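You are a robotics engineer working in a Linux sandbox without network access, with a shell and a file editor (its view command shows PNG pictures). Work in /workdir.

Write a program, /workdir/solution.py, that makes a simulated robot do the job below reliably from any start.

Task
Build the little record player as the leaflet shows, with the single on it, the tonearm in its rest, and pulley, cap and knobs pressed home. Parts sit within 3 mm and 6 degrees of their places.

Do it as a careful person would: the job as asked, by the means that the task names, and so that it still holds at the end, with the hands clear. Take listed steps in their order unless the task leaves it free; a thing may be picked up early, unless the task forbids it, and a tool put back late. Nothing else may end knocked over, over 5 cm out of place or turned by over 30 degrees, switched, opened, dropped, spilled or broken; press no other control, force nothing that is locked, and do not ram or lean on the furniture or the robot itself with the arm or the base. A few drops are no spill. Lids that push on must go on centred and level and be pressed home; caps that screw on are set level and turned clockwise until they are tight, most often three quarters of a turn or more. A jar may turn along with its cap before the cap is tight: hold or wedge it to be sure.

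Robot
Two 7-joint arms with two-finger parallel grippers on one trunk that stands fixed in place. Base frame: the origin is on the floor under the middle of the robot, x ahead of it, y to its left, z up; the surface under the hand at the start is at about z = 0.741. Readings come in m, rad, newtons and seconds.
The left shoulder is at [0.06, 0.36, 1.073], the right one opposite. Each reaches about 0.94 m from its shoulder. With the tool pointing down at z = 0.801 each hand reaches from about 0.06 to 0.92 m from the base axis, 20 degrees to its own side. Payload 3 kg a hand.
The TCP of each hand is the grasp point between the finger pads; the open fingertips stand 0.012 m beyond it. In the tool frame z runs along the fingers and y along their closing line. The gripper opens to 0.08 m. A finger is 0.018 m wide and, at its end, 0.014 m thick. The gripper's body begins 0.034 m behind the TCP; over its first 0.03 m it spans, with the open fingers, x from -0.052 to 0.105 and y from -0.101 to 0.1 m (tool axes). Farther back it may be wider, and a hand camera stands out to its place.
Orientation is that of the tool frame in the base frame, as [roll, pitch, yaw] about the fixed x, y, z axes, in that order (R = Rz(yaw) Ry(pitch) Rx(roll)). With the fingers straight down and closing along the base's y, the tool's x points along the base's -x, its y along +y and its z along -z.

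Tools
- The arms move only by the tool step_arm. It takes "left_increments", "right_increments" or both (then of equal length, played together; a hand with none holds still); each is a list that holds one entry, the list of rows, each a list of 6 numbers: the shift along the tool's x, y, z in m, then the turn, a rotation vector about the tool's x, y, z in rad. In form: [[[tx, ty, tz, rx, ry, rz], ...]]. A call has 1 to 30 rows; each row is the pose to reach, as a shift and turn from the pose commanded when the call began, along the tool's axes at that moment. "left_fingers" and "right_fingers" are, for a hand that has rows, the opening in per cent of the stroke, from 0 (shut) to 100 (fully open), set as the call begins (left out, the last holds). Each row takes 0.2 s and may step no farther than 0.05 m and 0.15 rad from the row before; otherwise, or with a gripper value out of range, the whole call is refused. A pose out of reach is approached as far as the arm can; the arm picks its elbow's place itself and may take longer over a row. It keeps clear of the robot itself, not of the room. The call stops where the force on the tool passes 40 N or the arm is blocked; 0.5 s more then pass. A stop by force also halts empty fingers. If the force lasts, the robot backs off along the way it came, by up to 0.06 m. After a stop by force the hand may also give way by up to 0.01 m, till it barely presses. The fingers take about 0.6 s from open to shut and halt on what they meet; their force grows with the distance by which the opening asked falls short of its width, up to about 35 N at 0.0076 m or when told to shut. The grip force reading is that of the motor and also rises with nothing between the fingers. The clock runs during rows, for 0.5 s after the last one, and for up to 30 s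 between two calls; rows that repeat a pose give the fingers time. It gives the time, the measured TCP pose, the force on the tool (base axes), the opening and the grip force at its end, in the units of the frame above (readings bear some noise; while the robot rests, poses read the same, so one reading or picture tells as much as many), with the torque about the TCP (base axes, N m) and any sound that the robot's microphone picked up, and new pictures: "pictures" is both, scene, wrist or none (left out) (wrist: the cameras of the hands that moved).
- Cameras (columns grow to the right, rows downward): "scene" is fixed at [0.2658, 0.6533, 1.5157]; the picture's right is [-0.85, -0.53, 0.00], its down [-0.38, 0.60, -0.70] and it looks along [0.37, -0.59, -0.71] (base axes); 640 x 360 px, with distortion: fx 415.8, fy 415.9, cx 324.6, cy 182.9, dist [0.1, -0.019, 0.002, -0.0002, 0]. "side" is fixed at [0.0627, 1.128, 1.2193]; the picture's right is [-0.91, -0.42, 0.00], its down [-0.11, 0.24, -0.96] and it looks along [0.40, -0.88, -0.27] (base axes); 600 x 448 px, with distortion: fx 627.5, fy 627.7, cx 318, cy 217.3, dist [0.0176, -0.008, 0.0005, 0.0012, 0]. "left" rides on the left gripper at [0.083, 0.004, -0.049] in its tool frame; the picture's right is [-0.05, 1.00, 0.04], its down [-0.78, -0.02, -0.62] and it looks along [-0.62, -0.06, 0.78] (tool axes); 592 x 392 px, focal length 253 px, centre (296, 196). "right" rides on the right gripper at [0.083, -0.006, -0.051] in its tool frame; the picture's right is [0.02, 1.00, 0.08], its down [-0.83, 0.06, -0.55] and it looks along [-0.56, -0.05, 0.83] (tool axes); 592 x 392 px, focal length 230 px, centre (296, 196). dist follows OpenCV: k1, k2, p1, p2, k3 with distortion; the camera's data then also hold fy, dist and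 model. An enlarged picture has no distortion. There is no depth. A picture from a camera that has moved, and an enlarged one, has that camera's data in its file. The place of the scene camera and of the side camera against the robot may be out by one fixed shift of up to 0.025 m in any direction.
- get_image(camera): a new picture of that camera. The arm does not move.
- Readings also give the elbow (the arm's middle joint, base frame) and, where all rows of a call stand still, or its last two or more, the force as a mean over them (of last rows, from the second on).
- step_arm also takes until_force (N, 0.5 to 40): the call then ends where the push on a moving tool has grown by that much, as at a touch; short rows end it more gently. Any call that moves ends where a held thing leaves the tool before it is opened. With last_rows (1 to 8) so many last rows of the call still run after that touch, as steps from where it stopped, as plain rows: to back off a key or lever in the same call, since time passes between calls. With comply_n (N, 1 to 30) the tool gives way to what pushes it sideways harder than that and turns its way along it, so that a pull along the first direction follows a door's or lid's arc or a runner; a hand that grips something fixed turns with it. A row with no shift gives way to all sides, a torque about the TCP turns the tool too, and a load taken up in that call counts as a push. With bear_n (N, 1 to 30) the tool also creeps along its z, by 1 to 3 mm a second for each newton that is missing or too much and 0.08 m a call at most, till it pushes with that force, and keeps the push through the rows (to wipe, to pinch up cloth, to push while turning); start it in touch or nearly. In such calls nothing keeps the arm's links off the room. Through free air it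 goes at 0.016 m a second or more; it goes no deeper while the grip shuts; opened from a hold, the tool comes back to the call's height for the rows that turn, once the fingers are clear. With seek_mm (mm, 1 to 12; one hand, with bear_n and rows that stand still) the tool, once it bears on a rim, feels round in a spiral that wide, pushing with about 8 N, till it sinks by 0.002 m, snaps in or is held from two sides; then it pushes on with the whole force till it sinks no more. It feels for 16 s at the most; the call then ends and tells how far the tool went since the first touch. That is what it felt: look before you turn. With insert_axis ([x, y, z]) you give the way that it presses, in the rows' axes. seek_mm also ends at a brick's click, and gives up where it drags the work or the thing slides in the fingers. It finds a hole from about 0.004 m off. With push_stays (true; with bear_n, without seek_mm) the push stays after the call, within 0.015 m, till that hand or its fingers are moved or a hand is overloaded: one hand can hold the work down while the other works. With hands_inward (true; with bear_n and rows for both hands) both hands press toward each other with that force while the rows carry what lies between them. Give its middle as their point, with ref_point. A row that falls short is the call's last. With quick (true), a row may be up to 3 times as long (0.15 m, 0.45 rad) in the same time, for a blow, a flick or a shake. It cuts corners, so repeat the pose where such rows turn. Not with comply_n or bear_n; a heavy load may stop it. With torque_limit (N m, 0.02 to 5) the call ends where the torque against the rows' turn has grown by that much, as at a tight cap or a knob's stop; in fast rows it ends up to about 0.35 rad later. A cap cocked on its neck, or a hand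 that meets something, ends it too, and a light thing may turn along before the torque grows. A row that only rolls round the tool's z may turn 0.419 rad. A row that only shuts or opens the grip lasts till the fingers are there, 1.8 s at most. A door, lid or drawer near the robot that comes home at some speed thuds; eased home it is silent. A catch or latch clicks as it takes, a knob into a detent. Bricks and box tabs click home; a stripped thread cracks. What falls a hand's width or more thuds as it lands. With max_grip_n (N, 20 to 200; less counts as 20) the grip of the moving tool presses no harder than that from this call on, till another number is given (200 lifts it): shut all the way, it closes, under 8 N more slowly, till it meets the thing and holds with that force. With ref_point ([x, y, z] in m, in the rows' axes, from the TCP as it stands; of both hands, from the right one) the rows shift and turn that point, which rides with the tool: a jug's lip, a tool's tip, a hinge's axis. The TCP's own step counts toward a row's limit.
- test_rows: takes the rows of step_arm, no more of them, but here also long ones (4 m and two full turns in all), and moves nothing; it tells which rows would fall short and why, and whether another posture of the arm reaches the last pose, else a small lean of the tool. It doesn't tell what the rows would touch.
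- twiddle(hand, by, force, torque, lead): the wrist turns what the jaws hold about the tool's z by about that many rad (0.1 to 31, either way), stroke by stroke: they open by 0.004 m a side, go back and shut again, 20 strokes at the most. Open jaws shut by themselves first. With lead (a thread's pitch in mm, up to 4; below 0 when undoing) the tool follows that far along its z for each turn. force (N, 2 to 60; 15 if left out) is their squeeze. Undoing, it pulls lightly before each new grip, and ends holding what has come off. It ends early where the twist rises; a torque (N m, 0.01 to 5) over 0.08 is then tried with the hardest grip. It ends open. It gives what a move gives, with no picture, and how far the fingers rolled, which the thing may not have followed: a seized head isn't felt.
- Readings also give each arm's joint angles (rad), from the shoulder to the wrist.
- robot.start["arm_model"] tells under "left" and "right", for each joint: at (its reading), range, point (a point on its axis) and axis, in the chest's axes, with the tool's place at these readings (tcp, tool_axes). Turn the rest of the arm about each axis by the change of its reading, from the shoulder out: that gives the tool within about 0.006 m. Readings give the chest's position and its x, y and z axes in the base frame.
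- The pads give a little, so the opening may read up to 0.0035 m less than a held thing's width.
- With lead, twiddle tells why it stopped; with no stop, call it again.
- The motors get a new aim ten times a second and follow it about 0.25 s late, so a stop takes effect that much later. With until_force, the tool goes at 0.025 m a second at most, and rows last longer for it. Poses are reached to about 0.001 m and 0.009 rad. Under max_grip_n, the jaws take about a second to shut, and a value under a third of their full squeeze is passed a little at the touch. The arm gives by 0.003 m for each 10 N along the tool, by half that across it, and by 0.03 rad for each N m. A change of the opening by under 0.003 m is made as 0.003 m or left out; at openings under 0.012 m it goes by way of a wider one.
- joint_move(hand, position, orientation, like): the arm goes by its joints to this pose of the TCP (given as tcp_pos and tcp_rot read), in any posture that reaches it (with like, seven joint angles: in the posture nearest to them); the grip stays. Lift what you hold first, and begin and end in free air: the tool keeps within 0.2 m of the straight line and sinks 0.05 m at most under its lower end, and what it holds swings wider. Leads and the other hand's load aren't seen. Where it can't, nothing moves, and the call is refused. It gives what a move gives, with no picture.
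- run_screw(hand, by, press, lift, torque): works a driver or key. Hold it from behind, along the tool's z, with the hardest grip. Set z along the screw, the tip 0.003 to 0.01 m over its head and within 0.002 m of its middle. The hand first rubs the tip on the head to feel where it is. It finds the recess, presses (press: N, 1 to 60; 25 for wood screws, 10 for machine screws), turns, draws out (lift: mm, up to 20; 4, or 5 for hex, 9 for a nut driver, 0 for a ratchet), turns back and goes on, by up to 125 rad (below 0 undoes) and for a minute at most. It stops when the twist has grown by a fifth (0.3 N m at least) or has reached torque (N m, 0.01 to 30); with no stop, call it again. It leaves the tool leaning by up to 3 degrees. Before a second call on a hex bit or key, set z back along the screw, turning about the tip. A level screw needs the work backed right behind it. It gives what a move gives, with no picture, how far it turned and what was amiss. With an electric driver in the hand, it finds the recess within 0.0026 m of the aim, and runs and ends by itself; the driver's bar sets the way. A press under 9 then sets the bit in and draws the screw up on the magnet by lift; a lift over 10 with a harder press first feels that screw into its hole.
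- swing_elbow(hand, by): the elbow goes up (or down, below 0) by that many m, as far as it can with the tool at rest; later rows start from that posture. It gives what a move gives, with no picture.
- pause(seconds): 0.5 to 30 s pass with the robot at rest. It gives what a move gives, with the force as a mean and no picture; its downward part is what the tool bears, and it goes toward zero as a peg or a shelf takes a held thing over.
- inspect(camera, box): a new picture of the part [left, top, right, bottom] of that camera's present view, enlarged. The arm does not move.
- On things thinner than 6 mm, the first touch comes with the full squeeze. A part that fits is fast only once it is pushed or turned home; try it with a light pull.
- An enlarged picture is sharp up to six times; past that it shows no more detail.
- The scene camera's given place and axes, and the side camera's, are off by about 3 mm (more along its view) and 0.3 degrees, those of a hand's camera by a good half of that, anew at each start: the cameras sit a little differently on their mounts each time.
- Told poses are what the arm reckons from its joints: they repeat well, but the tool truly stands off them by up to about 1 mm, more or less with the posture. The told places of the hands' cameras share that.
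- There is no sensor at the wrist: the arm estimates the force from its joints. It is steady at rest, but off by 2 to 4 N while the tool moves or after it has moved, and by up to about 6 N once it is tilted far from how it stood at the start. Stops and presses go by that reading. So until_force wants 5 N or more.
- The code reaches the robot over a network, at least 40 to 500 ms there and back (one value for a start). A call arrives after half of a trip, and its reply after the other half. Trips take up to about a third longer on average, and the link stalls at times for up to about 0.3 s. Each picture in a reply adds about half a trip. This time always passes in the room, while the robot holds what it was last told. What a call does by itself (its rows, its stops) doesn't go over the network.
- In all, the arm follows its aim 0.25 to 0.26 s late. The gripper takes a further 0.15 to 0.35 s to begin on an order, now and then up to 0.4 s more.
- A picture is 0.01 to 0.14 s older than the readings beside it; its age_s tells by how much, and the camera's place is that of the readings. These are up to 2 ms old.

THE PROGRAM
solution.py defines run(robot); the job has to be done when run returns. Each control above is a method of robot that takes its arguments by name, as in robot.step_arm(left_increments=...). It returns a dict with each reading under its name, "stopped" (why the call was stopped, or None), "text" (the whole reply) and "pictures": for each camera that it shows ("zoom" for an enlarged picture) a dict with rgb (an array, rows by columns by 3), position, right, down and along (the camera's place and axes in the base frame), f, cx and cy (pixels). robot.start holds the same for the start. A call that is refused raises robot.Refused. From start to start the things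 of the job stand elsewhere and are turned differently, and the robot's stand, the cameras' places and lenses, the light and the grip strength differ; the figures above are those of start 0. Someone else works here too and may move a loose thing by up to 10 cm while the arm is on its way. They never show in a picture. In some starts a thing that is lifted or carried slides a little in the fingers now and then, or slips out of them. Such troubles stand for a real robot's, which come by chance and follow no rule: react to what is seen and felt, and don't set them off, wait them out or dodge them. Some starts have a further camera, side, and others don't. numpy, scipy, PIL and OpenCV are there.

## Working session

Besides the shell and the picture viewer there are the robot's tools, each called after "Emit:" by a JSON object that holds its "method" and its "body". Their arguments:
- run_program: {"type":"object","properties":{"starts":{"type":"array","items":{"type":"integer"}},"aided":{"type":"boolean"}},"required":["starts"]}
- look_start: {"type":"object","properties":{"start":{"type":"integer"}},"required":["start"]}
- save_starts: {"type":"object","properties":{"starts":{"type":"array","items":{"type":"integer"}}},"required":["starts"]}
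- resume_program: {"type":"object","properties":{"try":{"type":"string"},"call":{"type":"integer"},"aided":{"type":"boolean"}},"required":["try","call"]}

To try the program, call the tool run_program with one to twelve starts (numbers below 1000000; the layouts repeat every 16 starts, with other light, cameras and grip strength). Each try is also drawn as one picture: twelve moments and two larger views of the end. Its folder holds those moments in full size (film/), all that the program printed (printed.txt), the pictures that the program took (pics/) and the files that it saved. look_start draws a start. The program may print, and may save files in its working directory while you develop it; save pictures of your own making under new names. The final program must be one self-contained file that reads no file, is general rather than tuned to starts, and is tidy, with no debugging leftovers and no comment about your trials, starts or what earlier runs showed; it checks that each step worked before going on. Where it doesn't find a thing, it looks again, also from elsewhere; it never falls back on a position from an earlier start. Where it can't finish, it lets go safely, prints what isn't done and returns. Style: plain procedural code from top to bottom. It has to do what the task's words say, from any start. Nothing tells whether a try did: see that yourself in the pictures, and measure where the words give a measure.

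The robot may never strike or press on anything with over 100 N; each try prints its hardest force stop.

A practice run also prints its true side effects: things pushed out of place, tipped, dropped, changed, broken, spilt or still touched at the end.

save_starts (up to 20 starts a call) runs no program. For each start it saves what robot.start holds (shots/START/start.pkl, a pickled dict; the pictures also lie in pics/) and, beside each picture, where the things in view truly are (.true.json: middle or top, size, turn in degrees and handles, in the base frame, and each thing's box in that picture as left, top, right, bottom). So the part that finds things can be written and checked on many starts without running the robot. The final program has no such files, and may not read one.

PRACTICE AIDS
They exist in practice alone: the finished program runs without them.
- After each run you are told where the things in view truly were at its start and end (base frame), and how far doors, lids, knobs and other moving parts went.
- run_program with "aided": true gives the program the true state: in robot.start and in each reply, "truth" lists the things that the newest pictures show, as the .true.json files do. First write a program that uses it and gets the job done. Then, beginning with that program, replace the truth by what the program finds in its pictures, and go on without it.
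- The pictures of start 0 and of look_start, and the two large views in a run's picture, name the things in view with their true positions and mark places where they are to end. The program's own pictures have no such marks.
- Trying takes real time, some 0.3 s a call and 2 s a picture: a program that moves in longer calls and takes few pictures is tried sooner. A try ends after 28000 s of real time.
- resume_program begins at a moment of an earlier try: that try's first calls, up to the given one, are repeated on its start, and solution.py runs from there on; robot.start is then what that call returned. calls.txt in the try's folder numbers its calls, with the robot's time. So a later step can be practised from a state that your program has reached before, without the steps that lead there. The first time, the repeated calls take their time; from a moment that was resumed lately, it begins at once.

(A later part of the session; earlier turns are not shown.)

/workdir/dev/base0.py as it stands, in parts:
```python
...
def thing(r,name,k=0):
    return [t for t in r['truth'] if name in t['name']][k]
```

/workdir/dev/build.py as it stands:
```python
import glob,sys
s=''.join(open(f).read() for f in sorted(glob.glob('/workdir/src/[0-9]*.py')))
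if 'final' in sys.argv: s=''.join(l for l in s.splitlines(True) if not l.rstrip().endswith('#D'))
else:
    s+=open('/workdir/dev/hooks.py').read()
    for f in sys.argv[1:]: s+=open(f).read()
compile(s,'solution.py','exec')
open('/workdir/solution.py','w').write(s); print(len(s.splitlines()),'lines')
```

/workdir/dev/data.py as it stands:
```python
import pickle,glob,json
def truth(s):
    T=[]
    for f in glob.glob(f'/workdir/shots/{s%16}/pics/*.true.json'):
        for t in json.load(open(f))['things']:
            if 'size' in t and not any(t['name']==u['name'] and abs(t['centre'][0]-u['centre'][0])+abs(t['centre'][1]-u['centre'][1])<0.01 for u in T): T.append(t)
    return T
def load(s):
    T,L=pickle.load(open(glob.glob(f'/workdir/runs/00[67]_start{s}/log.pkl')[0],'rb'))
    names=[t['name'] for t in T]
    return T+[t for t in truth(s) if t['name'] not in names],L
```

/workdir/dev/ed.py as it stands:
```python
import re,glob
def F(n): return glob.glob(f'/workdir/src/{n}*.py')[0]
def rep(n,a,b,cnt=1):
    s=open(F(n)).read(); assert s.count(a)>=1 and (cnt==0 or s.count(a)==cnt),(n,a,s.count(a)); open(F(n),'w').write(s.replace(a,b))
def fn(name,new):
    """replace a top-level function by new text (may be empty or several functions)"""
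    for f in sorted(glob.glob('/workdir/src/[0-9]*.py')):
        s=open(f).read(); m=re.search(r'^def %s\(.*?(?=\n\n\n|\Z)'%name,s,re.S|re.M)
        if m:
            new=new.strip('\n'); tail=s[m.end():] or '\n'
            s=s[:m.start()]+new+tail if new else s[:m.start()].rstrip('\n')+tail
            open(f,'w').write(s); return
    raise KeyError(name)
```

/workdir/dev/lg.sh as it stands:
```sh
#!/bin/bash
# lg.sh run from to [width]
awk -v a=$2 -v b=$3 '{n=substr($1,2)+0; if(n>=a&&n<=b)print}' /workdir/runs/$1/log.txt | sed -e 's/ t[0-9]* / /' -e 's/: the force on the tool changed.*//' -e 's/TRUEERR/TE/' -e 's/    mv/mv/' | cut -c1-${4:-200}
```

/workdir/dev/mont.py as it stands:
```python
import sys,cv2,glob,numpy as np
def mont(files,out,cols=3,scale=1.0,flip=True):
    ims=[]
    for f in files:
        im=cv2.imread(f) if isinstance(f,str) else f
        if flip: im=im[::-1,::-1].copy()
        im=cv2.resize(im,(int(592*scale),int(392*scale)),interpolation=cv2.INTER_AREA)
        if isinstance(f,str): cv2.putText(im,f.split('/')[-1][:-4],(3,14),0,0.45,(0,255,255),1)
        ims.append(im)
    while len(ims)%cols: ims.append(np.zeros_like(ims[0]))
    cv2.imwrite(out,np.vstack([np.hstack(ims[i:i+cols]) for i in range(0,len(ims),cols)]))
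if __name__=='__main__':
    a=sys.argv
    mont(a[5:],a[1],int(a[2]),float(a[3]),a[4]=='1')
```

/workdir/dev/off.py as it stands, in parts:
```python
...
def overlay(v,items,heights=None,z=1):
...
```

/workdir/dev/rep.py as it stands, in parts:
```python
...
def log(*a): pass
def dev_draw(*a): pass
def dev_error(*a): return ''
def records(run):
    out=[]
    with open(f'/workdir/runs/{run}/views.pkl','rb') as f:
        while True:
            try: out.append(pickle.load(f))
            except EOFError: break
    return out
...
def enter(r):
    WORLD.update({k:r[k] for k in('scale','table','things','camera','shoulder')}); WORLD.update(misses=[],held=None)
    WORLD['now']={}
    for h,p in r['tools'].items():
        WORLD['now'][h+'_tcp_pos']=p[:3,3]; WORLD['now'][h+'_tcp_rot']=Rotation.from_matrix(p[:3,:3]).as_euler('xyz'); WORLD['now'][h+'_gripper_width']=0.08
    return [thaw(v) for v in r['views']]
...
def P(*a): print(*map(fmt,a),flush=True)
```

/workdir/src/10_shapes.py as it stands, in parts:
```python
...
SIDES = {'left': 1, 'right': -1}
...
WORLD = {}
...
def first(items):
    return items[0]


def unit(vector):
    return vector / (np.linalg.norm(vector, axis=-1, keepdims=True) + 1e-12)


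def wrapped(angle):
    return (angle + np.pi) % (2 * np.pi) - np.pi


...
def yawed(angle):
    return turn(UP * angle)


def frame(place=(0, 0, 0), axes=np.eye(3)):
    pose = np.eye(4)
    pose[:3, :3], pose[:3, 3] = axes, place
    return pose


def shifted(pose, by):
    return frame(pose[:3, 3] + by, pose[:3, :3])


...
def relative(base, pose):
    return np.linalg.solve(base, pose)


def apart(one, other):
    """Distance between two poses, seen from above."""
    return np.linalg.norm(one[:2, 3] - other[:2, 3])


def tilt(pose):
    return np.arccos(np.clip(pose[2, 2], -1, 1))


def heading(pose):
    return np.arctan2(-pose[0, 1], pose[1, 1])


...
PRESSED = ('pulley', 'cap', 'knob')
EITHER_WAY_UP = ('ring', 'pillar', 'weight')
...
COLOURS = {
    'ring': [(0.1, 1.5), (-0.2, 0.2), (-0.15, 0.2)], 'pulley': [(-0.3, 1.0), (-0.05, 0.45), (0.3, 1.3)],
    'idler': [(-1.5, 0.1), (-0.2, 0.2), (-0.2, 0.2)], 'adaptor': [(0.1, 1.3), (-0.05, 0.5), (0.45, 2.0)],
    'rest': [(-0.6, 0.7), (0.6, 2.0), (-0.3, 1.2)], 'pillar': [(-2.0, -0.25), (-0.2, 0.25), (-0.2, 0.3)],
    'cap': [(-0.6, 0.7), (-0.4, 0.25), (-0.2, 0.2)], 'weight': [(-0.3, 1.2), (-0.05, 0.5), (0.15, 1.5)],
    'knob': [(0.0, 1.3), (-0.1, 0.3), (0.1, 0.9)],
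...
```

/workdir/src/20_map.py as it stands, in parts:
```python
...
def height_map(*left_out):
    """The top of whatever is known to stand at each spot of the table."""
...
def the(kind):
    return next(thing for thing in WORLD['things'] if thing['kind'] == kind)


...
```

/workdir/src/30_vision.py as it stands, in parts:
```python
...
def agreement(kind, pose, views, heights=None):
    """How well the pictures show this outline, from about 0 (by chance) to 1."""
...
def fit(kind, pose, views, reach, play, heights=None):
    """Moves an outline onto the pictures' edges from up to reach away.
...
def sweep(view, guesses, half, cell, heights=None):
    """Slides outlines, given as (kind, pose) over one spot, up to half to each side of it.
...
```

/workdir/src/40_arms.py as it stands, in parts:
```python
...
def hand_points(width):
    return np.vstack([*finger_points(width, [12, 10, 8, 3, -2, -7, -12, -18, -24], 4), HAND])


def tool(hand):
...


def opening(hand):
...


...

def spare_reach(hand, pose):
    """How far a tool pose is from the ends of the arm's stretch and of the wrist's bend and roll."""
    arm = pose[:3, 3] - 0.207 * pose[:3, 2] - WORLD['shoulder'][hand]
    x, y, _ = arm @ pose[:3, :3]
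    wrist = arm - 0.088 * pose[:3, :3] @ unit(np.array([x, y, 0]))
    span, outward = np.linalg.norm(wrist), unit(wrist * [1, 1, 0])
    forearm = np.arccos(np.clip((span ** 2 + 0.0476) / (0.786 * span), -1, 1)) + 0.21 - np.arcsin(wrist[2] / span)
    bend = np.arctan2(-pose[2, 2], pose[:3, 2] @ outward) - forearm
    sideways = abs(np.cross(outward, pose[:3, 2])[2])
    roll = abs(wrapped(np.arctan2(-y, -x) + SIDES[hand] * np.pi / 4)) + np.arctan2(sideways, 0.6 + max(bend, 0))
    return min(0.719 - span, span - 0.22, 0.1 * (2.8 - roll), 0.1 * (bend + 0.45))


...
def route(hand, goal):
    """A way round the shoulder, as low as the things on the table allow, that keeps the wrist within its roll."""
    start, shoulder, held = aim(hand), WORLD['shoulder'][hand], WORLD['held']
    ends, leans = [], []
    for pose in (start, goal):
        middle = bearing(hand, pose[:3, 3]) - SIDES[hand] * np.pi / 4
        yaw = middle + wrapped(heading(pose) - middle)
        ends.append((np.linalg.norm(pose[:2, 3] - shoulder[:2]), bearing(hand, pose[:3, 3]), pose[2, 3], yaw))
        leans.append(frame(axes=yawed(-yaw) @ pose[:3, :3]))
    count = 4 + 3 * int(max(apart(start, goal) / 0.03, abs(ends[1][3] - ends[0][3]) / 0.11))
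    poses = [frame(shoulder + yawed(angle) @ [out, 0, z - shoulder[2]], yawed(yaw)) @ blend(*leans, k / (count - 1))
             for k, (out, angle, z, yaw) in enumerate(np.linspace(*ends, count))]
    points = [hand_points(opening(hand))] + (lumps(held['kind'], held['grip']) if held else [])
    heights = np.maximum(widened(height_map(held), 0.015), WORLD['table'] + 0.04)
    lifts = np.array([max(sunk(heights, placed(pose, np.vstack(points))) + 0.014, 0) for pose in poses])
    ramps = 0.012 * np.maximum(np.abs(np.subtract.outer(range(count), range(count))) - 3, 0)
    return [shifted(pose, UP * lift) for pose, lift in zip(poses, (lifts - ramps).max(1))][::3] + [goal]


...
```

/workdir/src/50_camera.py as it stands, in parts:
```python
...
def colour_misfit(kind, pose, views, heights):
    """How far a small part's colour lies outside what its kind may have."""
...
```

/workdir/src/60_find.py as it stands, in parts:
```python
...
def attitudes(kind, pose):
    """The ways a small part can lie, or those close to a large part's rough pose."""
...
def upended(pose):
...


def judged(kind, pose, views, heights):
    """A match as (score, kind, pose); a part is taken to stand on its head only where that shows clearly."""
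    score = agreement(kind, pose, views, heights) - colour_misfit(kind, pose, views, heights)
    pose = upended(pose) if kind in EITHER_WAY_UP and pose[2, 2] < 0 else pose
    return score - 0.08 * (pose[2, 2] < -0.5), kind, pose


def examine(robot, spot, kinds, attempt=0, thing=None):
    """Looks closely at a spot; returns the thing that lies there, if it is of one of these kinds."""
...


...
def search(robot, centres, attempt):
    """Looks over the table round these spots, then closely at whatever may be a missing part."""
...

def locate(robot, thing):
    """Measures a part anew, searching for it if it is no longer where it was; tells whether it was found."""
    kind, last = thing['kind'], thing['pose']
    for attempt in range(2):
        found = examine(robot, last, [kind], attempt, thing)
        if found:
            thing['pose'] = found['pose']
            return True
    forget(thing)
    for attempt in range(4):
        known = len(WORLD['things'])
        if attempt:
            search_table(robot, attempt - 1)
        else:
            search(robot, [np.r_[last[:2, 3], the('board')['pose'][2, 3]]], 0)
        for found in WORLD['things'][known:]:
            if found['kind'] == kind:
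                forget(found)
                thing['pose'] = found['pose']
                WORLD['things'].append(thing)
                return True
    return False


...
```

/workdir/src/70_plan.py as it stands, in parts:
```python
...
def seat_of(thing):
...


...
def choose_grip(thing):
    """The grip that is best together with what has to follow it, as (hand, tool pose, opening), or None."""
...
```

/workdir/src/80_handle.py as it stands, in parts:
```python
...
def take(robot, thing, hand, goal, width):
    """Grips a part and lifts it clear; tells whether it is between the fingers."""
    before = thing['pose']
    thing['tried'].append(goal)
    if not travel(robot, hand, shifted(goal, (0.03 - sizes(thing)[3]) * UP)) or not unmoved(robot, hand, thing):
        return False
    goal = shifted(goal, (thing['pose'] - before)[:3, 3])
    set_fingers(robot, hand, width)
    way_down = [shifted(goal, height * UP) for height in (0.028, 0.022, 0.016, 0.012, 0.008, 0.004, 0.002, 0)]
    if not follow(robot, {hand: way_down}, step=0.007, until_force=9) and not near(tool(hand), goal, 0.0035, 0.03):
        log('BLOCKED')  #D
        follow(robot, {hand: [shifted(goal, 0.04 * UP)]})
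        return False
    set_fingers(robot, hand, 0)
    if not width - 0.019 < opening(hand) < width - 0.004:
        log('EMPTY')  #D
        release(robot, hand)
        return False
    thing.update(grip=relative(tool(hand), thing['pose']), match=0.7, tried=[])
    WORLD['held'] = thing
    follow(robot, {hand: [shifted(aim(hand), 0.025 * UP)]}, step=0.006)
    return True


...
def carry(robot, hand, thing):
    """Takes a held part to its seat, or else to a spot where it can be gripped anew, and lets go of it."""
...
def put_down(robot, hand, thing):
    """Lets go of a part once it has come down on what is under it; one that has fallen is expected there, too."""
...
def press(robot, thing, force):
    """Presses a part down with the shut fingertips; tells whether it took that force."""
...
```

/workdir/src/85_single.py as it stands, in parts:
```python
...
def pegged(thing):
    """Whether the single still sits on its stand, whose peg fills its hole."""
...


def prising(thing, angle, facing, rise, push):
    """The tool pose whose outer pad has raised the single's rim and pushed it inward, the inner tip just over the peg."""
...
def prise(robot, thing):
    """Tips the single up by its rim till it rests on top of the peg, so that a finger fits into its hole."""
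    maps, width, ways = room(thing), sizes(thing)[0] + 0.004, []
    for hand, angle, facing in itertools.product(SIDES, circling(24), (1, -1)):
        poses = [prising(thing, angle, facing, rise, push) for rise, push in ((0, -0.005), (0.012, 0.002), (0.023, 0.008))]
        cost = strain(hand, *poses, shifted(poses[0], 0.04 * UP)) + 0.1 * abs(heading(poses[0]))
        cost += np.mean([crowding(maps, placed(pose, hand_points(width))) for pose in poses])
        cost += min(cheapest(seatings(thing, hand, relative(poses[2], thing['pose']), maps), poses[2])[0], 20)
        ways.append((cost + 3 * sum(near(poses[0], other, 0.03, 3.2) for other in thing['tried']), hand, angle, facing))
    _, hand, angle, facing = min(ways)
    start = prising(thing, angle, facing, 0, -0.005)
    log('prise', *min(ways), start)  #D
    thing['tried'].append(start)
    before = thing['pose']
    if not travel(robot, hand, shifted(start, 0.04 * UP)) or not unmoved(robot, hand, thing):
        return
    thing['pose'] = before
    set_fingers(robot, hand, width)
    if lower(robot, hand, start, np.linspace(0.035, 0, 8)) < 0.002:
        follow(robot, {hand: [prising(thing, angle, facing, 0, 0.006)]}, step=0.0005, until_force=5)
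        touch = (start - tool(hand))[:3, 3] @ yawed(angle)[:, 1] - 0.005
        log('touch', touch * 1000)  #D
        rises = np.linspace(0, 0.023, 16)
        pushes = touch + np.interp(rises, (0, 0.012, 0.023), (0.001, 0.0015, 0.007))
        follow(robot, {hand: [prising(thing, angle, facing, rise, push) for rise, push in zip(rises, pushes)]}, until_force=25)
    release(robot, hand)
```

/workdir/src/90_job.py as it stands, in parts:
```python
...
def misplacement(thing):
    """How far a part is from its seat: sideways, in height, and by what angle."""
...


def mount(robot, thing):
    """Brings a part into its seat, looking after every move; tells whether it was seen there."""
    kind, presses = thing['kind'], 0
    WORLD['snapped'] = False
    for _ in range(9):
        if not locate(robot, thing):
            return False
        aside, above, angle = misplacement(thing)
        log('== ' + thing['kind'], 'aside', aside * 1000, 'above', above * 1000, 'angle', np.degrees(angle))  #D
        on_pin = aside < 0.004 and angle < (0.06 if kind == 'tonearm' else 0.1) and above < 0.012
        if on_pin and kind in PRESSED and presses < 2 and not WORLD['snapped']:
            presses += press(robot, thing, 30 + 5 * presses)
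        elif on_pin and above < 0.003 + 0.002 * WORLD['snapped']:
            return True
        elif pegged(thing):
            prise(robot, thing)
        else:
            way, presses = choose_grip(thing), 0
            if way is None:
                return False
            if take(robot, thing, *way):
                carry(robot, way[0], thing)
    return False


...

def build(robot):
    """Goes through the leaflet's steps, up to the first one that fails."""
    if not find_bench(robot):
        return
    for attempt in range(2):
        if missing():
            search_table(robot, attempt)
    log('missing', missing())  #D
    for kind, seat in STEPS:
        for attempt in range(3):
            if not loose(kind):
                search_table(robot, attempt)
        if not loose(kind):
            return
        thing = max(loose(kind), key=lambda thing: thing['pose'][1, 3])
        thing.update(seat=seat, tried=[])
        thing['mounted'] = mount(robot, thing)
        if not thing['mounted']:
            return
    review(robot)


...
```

Emit:
{"method": "resume_program", "body": {"try": "014_start29", "call": 288, "aided": true}}

```text
start 29: the program ran to its end; ended at 727 s after 39 calls; force stops 0; side effects: none; picture: runs/017_start29/film.png
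truly, at the start (base frame, m): record player plinth middle [0.737, 0.017, 0.802], turned -88.0 degrees; idler wheel middle [0.66, 0.233, 0.757], turned 91.0 degrees; white bearing ring middle [0.556, 0.245, 0.756], turned 47.0 degrees; spoked platter middle [0.775, 0.329, 0.76], turned 79.0 degrees; yellow single adaptor middle [0.551, 0.157, 0.759], turned -16.0 degrees; vinyl single middle [0.75, -0.3, 0.788], turned -109.0 degrees; arm pillar middle [0.656, -0.191, 0.767], turned 89.0 degrees; red arm rest middle [0.531, -0.046, 0.772], turned 34.0 degrees; tonearm middle [0.564, 0.006, 0.776], turned -178.0 degrees; brass counterweight middle [0.65, -0.299, 0.759], turned -75.0 degrees; motor pulley middle [0.643, 0.287, 0.759], turned -138.0 degrees; steel pivot cap middle [0.546, -0.232, 0.76], turned -147.0 degrees; cream knob middle [0.84, -0.242, 0.76], turned -69.0 degrees; cream knob middle [0.69, -0.375, 0.76], turned 71.0 degrees; record player project board middle [0.689, -0.011, 0.768], turned -88.0 degrees
truly, at the end (base frame, m): record player plinth middle [0.737, 0.017, 0.802], turned -88.0 degrees; idler wheel middle [0.81, -0.012, 0.811], turned 93.0 degrees; spoked platter middle [0.735, 0.057, 0.813], turned 87.0 degrees; yellow single adaptor middle [0.736, 0.057, 0.828], turned 14.0 degrees; vinyl single middle [0.736, 0.057, 0.822], turned -108.0 degrees; arm pillar middle [0.656, -0.191, 0.767], turned 89.0 degrees; red arm rest middle [0.531, -0.046, 0.772], turned 34.0 degrees; tonearm middle [0.564, 0.006, 0.776], turned -178.0 degrees; brass counterweight middle [0.65, -0.299, 0.759], turned -75.0 degrees; motor pulley middle [0.813, -0.034, 0.811], turned 118.0 degrees; steel pivot cap middle [0.546, -0.232, 0.76], turned -147.0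 degrees; cream knob middle [0.84, -0.242, 0.76], turned -69.0 degrees; cream knob middle [0.69, -0.375, 0.76], turned 71.0 degrees; record player project board middle [0.689, -0.011, 0.768], turned -88.0 degrees; record player leaflet middle [0.988, 0.128, 0.866], turned -96.0 degrees
mounted True
JUDGE rest [-49.9 -183 -46.1] t0 y-58.0; pillar [99.4 -154 -46.1] t0 y0; tonearm [-106 -183 -62.7] t0 y-90.0; cap [136 -265 -90.5] t0 y0; weight [207 -197 -85.7] t0 y0; knob [383 180 -48.3] t0 y0; knob [210 180 -48.3] t0 y0
calls 39 pics 11 real 125 cpu 5
```

```bash
cd /workdir && dev/lg.sh 017_start29 0 60 150 | sed 's/ q .*//' ; ls runs/017_start29/*.jpg; python dev/mont.py /tmp/m.png 3 0.7 1 $(ls runs/017_start29/o*.jpg | tail -9)
```

```text
#2mv r <772.7 -238.2 934.6 y0 t172.6> err [-0 0.67 0.23] F [-0.6 0.9 3.1] w80.0 g0
#4mv r <772.8 -368.7 934.3 y-0 t172.6> err [0.1 0.17 -0.07] F [-0.9 0.4 0.8] w80.0 g0
#5 identify <751.1 -299.8 789.0 y0 t0.8> sing0.80 sing0.80 TE [0.1 0.2 1] tilt 0
#5 == single aside 358 above -34.3 angle 0.849
#5 prise 0.337 right 2.09 -1 <701.9 -328.2 797.2 y-60 t162.5>
#6mv r <701.4 -327.7 837.8 y-60 t162.5> err [-0.51 0.54 0.62] F [1.3 1.2 1.4] w80.0 g0
#7 before grip 0.717 [-0.3 0.26 0.19] TE [-0.2 0.4 1.2] tilt 0
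#8mv r <701.5 -327.7 837.8 y-60 t162.5> err [-0.34 0.46 0.53] F [1.2 1.1 1.8] w73.0 g0
#9mv r <702.0 -327.9 797.5 y-60 t162.5> err [0.09 0.34 0.32] F [-0.4 1.8 -0.7] w73.0 g0
#10mv r <710.4 -322.7 796.8 y-60 t162.6> err [-1.04 0.04 -0.38] F [-3.6 -0.1 -0.1] w73.5 g2
#10 touch 5.12
#11mv r <719.6 -317.7 808.9 y-60 t179.1> err [0.24 0.47 0.36] F [1.8 -0.2 1] w73.0 g0
#12mv r <719.5 -317.9 808.9 y-60 t179.1> err [-0.1 -0.2 -0] F [1.9 0.1 1.2] w80.0 g0
#13mv r <720.0 -317.4 849.1 y-60 t179.1> err [0.16 0.14 0.2] F [0.9 -0.1 0.8] w80.0 g0
#14mv r <772.5 -368.4 934.4 y-0 t172.8> err [-0.18 0.39 0.22] F [-1.2 -1.5 1.3] w80.0 g0
#16mv r <772.9 -238.6 934.6 y-0 t172.8> err [0.22 0.19 0.42] F [1.9 -0.6 1.1] w80.0 g0
#17 identify <762.9 -291.9 792.5 y0 t12.5> sing0.80 sing0.79 TE [0.9 0.1 1.5] tilt 13
#17 == single aside 351 above -30.9 angle 12.5
#17 grip single 5.42 right <723.1 -325.0 804.3 y-50 t180.0> 0.0782
#18mv r <722.8 -324.3 835.0 y-50 t179.9> err [-0.29 0.69 -0.32] F [-0.8 0.4 2.1] w80.0 g0
#19 before grip 0.849 [-0.29 0.19 0.03] TE [0.6 0.3 1.5] tilt 13
#20mv r <722.9 -324.3 835.1 y-50 t179.9> err [-0.15 0.58 -0.17] F [-0.9 0.4 2.1] w80.0 g0
#21mv r <722.9 -324.9 806.1 y-50 t179.8> err [0.1 -0.1 1.76] F [1.8 -0.9 6.9] w80.0 g0
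#22mv r <722.9 -324.4 806.1 y-51 t179.8> err [0.09 0.42 1.49] F [2.3 1.4 6.7] w66.5 g24
#23mv r <722.5 -324.4 829.2 y-51 t179.8> err [-0.33 0.35 -0.63] F [1.1 1.2 2.3] w66.5 g24
#24 held [0.88] change [1.1 -0.94 -0.98] [-0.8 -0.84 -0.18] TE [-0.3 0.5 1.2] tilt 12
#24 destination 1.37 <696.9 22.6 843.6 y-49 t168.1> True
#25mv r <696.5 22.7 873.2 y-49 t168.0> err [-0.41 0.15 0] F [1.9 -0.4 1.9] w66.7 g25
#26 held [0.76 0.76 0.76] change [-0.41 -0.12 0.35] [-0.41 -0.68 -0.14] TE [-0.8 0.3 1.8] tilt 1
#26 destination 1.27 <696.7 22.9 843.3 y-49 t168.5> True
#27 plinth 0.692 [0.32 1.11 -0.06] 0.0731
#28mv r <696.8 24.0 861.5 y-49 t168.4> err [-0.23 0.06 -0.48] F [1.4 0.9 0.6] w66.7 g24
#29mv r <697.1 24.1 843.4 y-49 t168.5> err [0.07 0.16 0.06] F [-0.6 0.2 2.9] w66.5 g24
#29 down to [0.07 0.16 0.06]
#30mv r <697.1 24.1 843.5 y-49 t168.5> err [0 0 0.1] F [-0.7 0.1 3.4] w75.4 g0
#31mv r <693.9 20.6 883.0 y-49 t168.5> err [-0.38 -0.67 -0.01] F [1.1 2 3.5] w75.4 g0
#32mv r <427.9 -561.2 1093.1 y-29 t179.8> err [-0.58 0.16 0.2] F [0.2 -0.2 3.2] w75.4 g0
#33mv l <706.8 125.8 993.5 y0 t173.2> err [0.53 0.8 -1.1] F [0.6 -1.1 2.4] w80.0 g0
#35mv l <707.4 -4.4 993.2 y0 t173.2> err [1.13 0.6 -1.4] F [0.6 -1 0.7] w80.0 g0
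#36 identify <736.4 57.4 823.4 y2 t0.3> sing0.93 sing0.93 TE [0.4 0.4 1.4] tilt 0
#36 == single aside 1.41 above -0.0085 angle 0.341
#39 JUDGE rest [-49.9 -183 -46.1] t0 y-58.0; pillar [99.4 -154 -46.1] t0 y0; tonearm [-106 -183 -62.7] t0 y-90.0; cap [136 -265 -90.5] t0 y0; weight [
runs/017_start29/o005_001_id_single0.jpg
runs/017_start29/o005_001_id_single1.jpg
runs/017_start29/o007_002_pre_single0.jpg
runs/017_start29/o017_003_id_single0.jpg
runs/017_start29/o017_003_id_single1.jpg
runs/017_start29/o019_004_pre_single0.jpg
runs/017_start29/o024_005_held_single0.jpg
runs/017_start29/o026_006_held_single0.jpg
runs/017_start29/o027_007_plinth_plinth0.jpg
runs/017_start29/o036_008_id_single0.jpg
runs/017_start29/o036_008_id_single1.jpg
```

View /tmp/m.png

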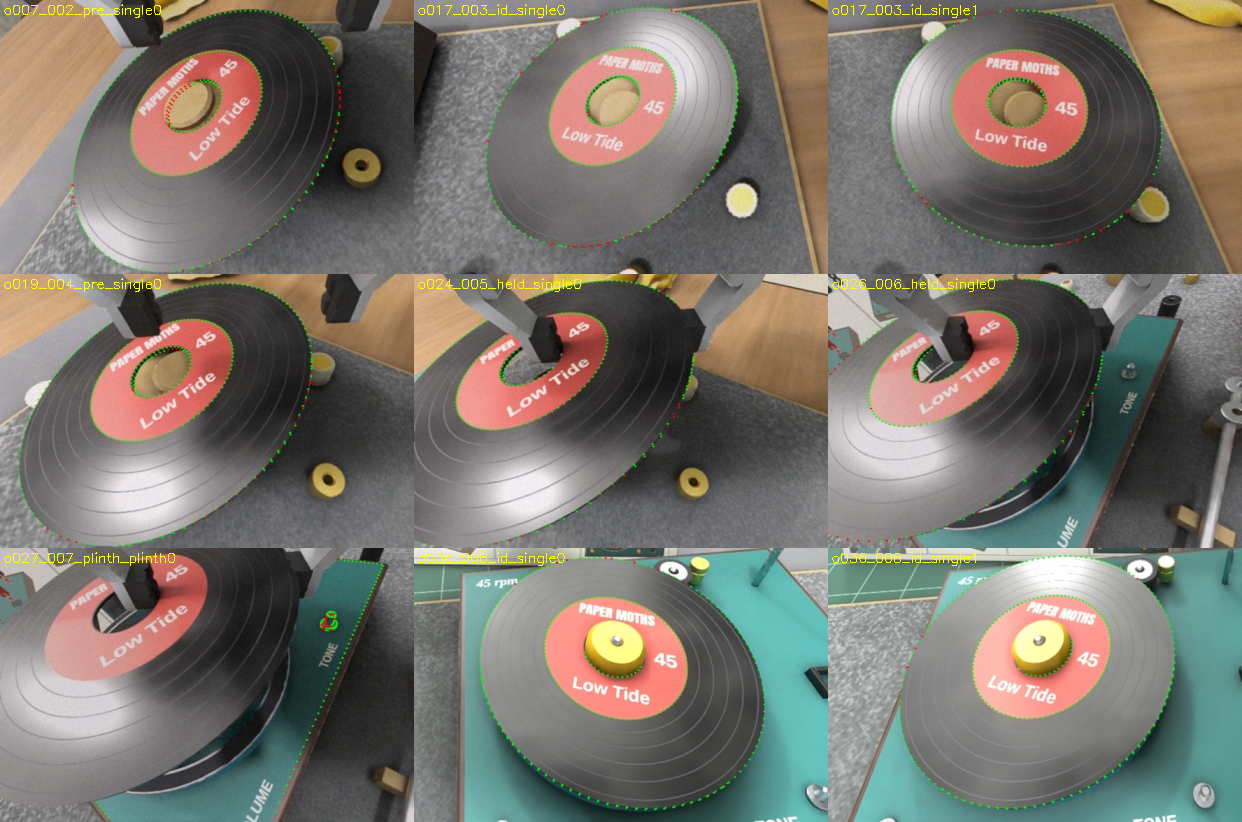

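```bash
cd /workdir && grep -E "push|rise|down|shut" runs/016_start29/log.txt | cut -c1-150 | head; cd dev && cat > t_cap.py <<'EOF'
from rep import *
import off
for n in ('log','dev_draw','dev_error'): setattr(off,n,globals()[n])
ims=[]
for run,call in (('014_start12',563),('014_start27',424),('014_start16',557),('014_start25',532)):
    for r in records(run):
        if r['call']==call and r['tag']=='id':
            views=enter(r); kind,pose=r['items'][0]
            th=[t for t in WORLD['things'] if t['kind']==kind][0]
            heights=height_map(th,the('board'))
            P(run,kind,pose,judged(kind,pose,views,heights)[0],'last',th['pose'],'seat',seat_of(th))
            for p0 in (th['pose'],seat_of(th)):
                p0=frame(p0[:3,3],yawed(heading(p0)))
                for play in ((0.003,)*3+(0,0,0.05),(0.003,)*3+(0.05,)*3):
                    p=fit(kind,p0,views,0.002,play,heights)
                    P('   ',p,judged(kind,p,views,heights)[0],agreement(kind,p,views,heights))
            ims+=[overlay(v,[(kind,pose)],heights) for v in views]
mont(ims,'/tmp/m.png',4,0.6)
EOF
python t_cap.py
```

```text
#9 t671 push 1.18
#14 t676 rise ([2.9, -9.2, 2.9], 11) ([-62.1, 288.8, -21.1], 0)
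#17 t680 down ([2.9, -9.2, 2.9], 11) ([-62.1, 288.8, -21.1], 0)
#20 t683 shut ([-0.1, -11.2, 2.9], 11) ([-62.1, 288.8, -21.1], 0)
014_start12 cap <354.3 -344.1 758.1 y134.8 t19.4> 0.456 last <353.5 -340.5 757.6 y-134.4 t17.8> seat <629.2 -151.4 846.0 y-93.3 t0.0>
    <352.4 -341.8 757.1 y-134.4 t0.0> 0.4661 0.4661
    <352.4 -342.0 757.7 y-134.4 t0.7> 0.4779 0.4779
    <629.2 -151.4 846.0 y-93.3 t0.0> 0 0
    <629.2 -151.4 846.0 y-93.3 t0.0> 0 0
014_start27 cap <523.9 -311.6 749.0 y133.9 t21.3> 0.4862 last <522.6 -309.3 749.2 y0.0 t0.4> seat <712.4 -130.2 837.7 y-93.3 t0.0>
    <522.2 -309.4 749.2 y0.0 t0.0> 0.6954 0.6954
    <522.2 -309.4 749.3 y0.0 t0.2> 0.6962 0.6962
    <712.4 -130.2 837.7 y-93.3 t0.0> 0 0
    <712.4 -130.2 837.7 y-93.3 t0.0> 0 0
014_start16 rest <600.3 -142.4 816.6 y-90.6 t0.5> 0.3808 last <600.1 -142.6 812.5 y-90.0 t0.2> seat <600.5 -143.3 812.2 y-90.0 t0.0>
    <600.5 -142.3 812.5 y-90.7 t0.0> 0.7151 0.7151
    <600.4 -142.3 812.5 y-90.6 t0.3> 0.7177 0.7177
    <600.5 -142.3 812.5 y-90.7 t0.0> 0.7152 0.7152
    <600.5 -142.3 812.5 y-90.7 t0.3> 0.7173 0.7173
014_start25 rest <605.9 -58.0 812.4 y-96.9 t179.4> 0.4638 last <605.7 -58.9 812.2 y84.7 t0.3> seat <605.7 -58.8 812.3 y-95.3 t0.0>
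    <606.0 -58.1 812.5 y83.1 t0.0> 0.6819 0.6819
    <605.9 -58.0 812.5 y83.1 t0.8> 0.6911 0.6911
    <606.0 -58.1 812.5 y-96.9 t0.0> 0.6825 0.6825
    <605.9 -58.0 812.5 y-96.9 t0.7> 0.6909 0.6909
```

View /tmp/m.png

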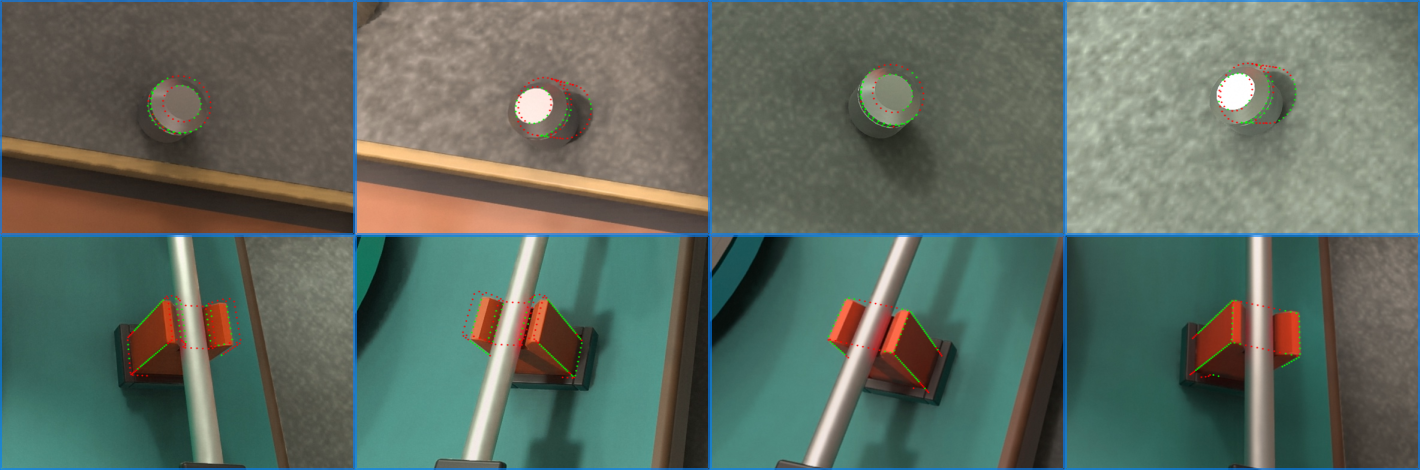

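```bash
cd /workdir/dev && python - <<'EOF'
from ed import *
fn('identify','''
def matches(views, spot, kinds, cell, heights):
    """Each way that these kinds can lie, where it fits best near a spot, as (kind, pose) with the likeliest first."""
    guesses = [(kind, frame(spot[:3, 3], axes)) for kind in kinds for axes in attitudes(kind, spot)]
    maps = [sweep(view, guesses, 30 * cell, cell, heights) for view in views]
    maps = [scores / np.maximum(shares, 0.6) for scores, shares in maps]
    rays = [spot[:3, 3] - view['pose'][:3, 3] for view in views]
    best, shifts = np.full(len(guesses), -np.inf), np.zeros((len(guesses), 3))
    for rise in np.arange(-0.016, 0.018, 0.002):
        scores = sum(np.roll(one, np.rint(rise * ray[:2] / ray[2] / cell).astype(int), (1, 2))
                     for one, ray in zip(maps, rays)).reshape(len(guesses), -1)
        better = scores.max(1) > best
        shifts[better, :2] = (np.c_[np.unravel_index(scores[better].argmax(1), (61, 61))] - 30) * cell
        shifts[better, 2], best[better] = rise, scores[better].max(1)
    return [(guesses[k][0], shifted(guesses[k][1], shifts[k])) for k in np.argsort(-best)]


def identify(views, spot, kinds, heights):
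    """Which of these kinds lies at a spot and how, as (score, kind, pose)."""
    cell = 0.0007 if kinds[0] in COLOURS else 0.0012
    ranked, results = matches(views, spot, kinds, cell, heights), []
    for kind in kinds:
        poses = [pose for other, pose in ranked if other == kind]
        upright = next(pose for pose in poses if tilt(pose) < 0.01)
        for pose in [upright] + (poses[:2] if len(kinds) > 1 else poses[:6] + [spot]):
            pose = fit(kind, pose, views, 3 * cell, (0.004,) * 3 + (0.2,) * 3, heights)
            results.append(judged(kind, pose, views, heights))
    _, kind, pose = max(results, key=first)
    for pose in (upended(pose), frame(pose[:3, 3], yawed(heading(pose)))) if kind in COLOURS else ():
        pose = fit(kind, pose, views, 0.002, (0.003,) * 3 + (0.1,) * 3, heights)
        results.append(judged(kind, pose, views, heights))
    results.sort(key=lambda result: -result[0])  #D
    log('identify', results[0][2], *['%s%.2f' % (r[1][:4], r[0]) for r in results[:5]], dev_error(*results[0][1:]))  #D
    dev_draw('id', views, [results[0][1:]], heights)  #D
    return max(results, key=first)
''')
fn('judged','''
def judged(kind, pose, views, heights):
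    """A match as (score, kind, pose); a part is taken to lean or to stand on its head only where that shows clearly."""
    score = agreement(kind, pose, views, heights) - colour_misfit(kind, pose, views, heights)
    pose = upended(pose) if kind in EITHER_WAY_UP and pose[2, 2] < 0 else pose
    return score - 0.08 * (pose[2, 2] < -0.5) - min(0.1 * abs(np.sin(2 * tilt(pose))), 0.04), kind, pose
''')
rep('85',"prising(thing, angle, facing, 0, 0.006)","prising(thing, angle, facing, 0, 0.005)")
EOF
cat > t_id.py <<'EOF'
"""re-run identify on logged pictures whose truth is known"""
from rep import *
import off,re
for n in ('log','dev_draw','dev_error'): setattr(off,n,globals()[n])
rng=np.random.default_rng(0); S={}
for run in sys.argv[2:]:
    L={int(l.split()[0][1:]):l for l in open(f'/workdir/runs/{run}/log.txt') if ' identify ' in l and 'TRUEERR' in l}
    for r in records(run):
        if r['tag']!='id' or r['call'] not in L: continue
        kind,pose=r['items'][0]
        if kind not in sys.argv[1].split(','): continue
        m=re.search(r'TRUEERR \[(.*?)\] tilt (\d+)',L[r['call']]); e=np.array(m[1].split(),float)/1000; tt=int(m[2])
        if np.linalg.norm(e)>0.006: continue
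        true=pose[:3,3]-e; views=enter(r)
        th=[t for t in WORLD['things'] if t['kind']==kind and apart(t['pose'],pose)<0.02]
        heights=height_map(*th,the('board'))
        sc,k,p=identify(views,frame(true+rng.normal(0,0.002,3),yawed(rng.uniform(0,6))),[kind] if th else list(COLOURS),heights)
        err=(p[:3,3]-true)*1000; S.setdefault(kind,[]).append(sc)
        if k!=kind or np.hypot(*err[:2])>2 or abs(err[2])>2.6 or abs(np.degrees(tilt(p))-tt)>4 or sc<0.5: P(run,r['call'],kind,'known' if th else 'new','->',k,sc,p,err,tt)
for k,v in S.items(): P(k,len(v),np.percentile(v,[0,10,50]))
EOF
time python t_id.py cap,rest,weight $(cd ../runs; ls -d 014*)
```

```text
014_start12 122 cap new -> cap 0.497 <352.5 -341.7 756.4 y0.0 t0.6> [-0.47 1.25 -1.63] 0
014_start12 563 cap known -> cap 0.4906 <352.5 -342.1 758.1 y-0.0 t1.9> [-0.51 0.87 0.05] 0
014_start16 557 rest known -> rest 0.3974 <600.4 -142.6 817.0 y-92.0 t1.0> [-0.6 -0.61 4.97] 0
rest 34 [0.4 0.63 0.75]
weight 25 [0.54 0.66 0.8]
cap 33 [0.49 0.55 0.69]
real	2m16.966s
user	2m16.631s
sys	0m0.464s
```

```bash
cd /workdir/dev && python - <<'EOF'
from ed import *
fn('spare_reach','''
def stretch(hand, pose):
    """The way from an arm's shoulder to its wrist at a tool pose."""
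    arm = pose[:3, 3] - 0.207 * pose[:3, 2] - WORLD['shoulder'][hand]
    return arm - 0.088 * pose[:3, :3] @ unit(arm @ pose[:3, :3] * [1, 1, 0])


def spare_reach(hand, pose):
    """How far a tool pose is from the ends of the arm's stretch and of the wrist's bend and roll."""
    wrist = stretch(hand, pose)
    x, y, _ = (pose[:3, 3] - WORLD['shoulder'][hand]) @ pose[:3, :3]
    span, outward = np.linalg.norm(wrist), unit(wrist * [1, 1, 0])
    forearm = np.arccos(np.clip((span ** 2 + 0.0476) / (0.786 * span), -1, 1)) + 0.21 - np.arcsin(wrist[2] / span)
    bend = np.arctan2(-pose[2, 2], pose[:3, 2] @ outward) - forearm
    sideways = abs(np.cross(outward, pose[:3, 2])[2])
    roll = abs(wrapped(np.arctan2(-y, -x) + SIDES[hand] * np.pi / 4)) + np.arctan2(sideways, 0.6 + max(bend, 0))
    return min(0.719 - span, span - 0.22, 0.1 * (2.8 - roll), 0.1 * (bend + 0.45))


def drawn_in(hand, pose):
    """A tool pose, moved toward the shoulder as far as the arm needs to reach it."""
    wrist = stretch(hand, pose)
    return shifted(pose, -unit(wrist * [1, 1, 0]) * max(np.linalg.norm(wrist) - 0.712, 0))
''')
rep('40','''    points = [hand_points(opening(hand))] +''','''    poses = [drawn_in(hand, pose) for pose in poses]
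    points = [hand_points(opening(hand))] +''')
rep('60','''def locate(robot, thing):''','''def locate(robot, thing, doubts):''')
rep('60','''    for attempt in range(2):
        found = examine(robot, last, [kind], attempt, thing)
''','''    for attempt in range(2):
        found = examine(robot, last, [kind], attempt + doubts, thing)
''')
fn('mount','''
def mount(robot, thing):
    """Brings a part into its seat, looking after every move; tells whether it was seen there."""
    kind, presses, doubts = thing['kind'], 0, 0
    WORLD['snapped'] = False
    for _ in range(12):
        if doubts > 2 or not locate(robot, thing, doubts):
            return False
        aside, above, angle = misplacement(thing)
        log('== ' + thing['kind'], 'aside', aside * 1000, 'above', above * 1000, 'angle', np.degrees(angle))  #D
        on_pin = aside < 0.004 and angle < (0.06 if kind == 'tonearm' else 0.1) and above < 0.012
        if on_pin and kind in PRESSED and presses < 2 and not WORLD['snapped']:
            presses += press(robot, thing, 30 + 5 * presses)
        elif on_pin and above < 0.003 + 0.002 * WORLD['snapped']:
            return True
        elif pegged(thing):
            prise(robot, thing)
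        else:
            way, presses = choose_grip(thing), 0
            doubts += way is None
            if way and take(robot, thing, *way):
                carry(robot, way[0], thing)
    return False
''')
rep('90','''    build(robot)
    for hand in SIDES:
''','''    try:
        build(robot)
    except robot.Refused as refusal:
        print(f'The robot refused a call: {refusal}')
        if WORLD['held']:
            put_down(robot, WORLD['held']['hand'], WORLD['held'])
    for hand in SIDES:
''')
rep('80',"thing.update(grip=relative(tool(hand), thing['pose']), match=0.7, tried=[])","thing.update(hand=hand, grip=relative(tool(hand), thing['pose']), match=0.7, tried=[])")
EOF
cd .. && python dev/build.py
```

```text
1636 lines
```

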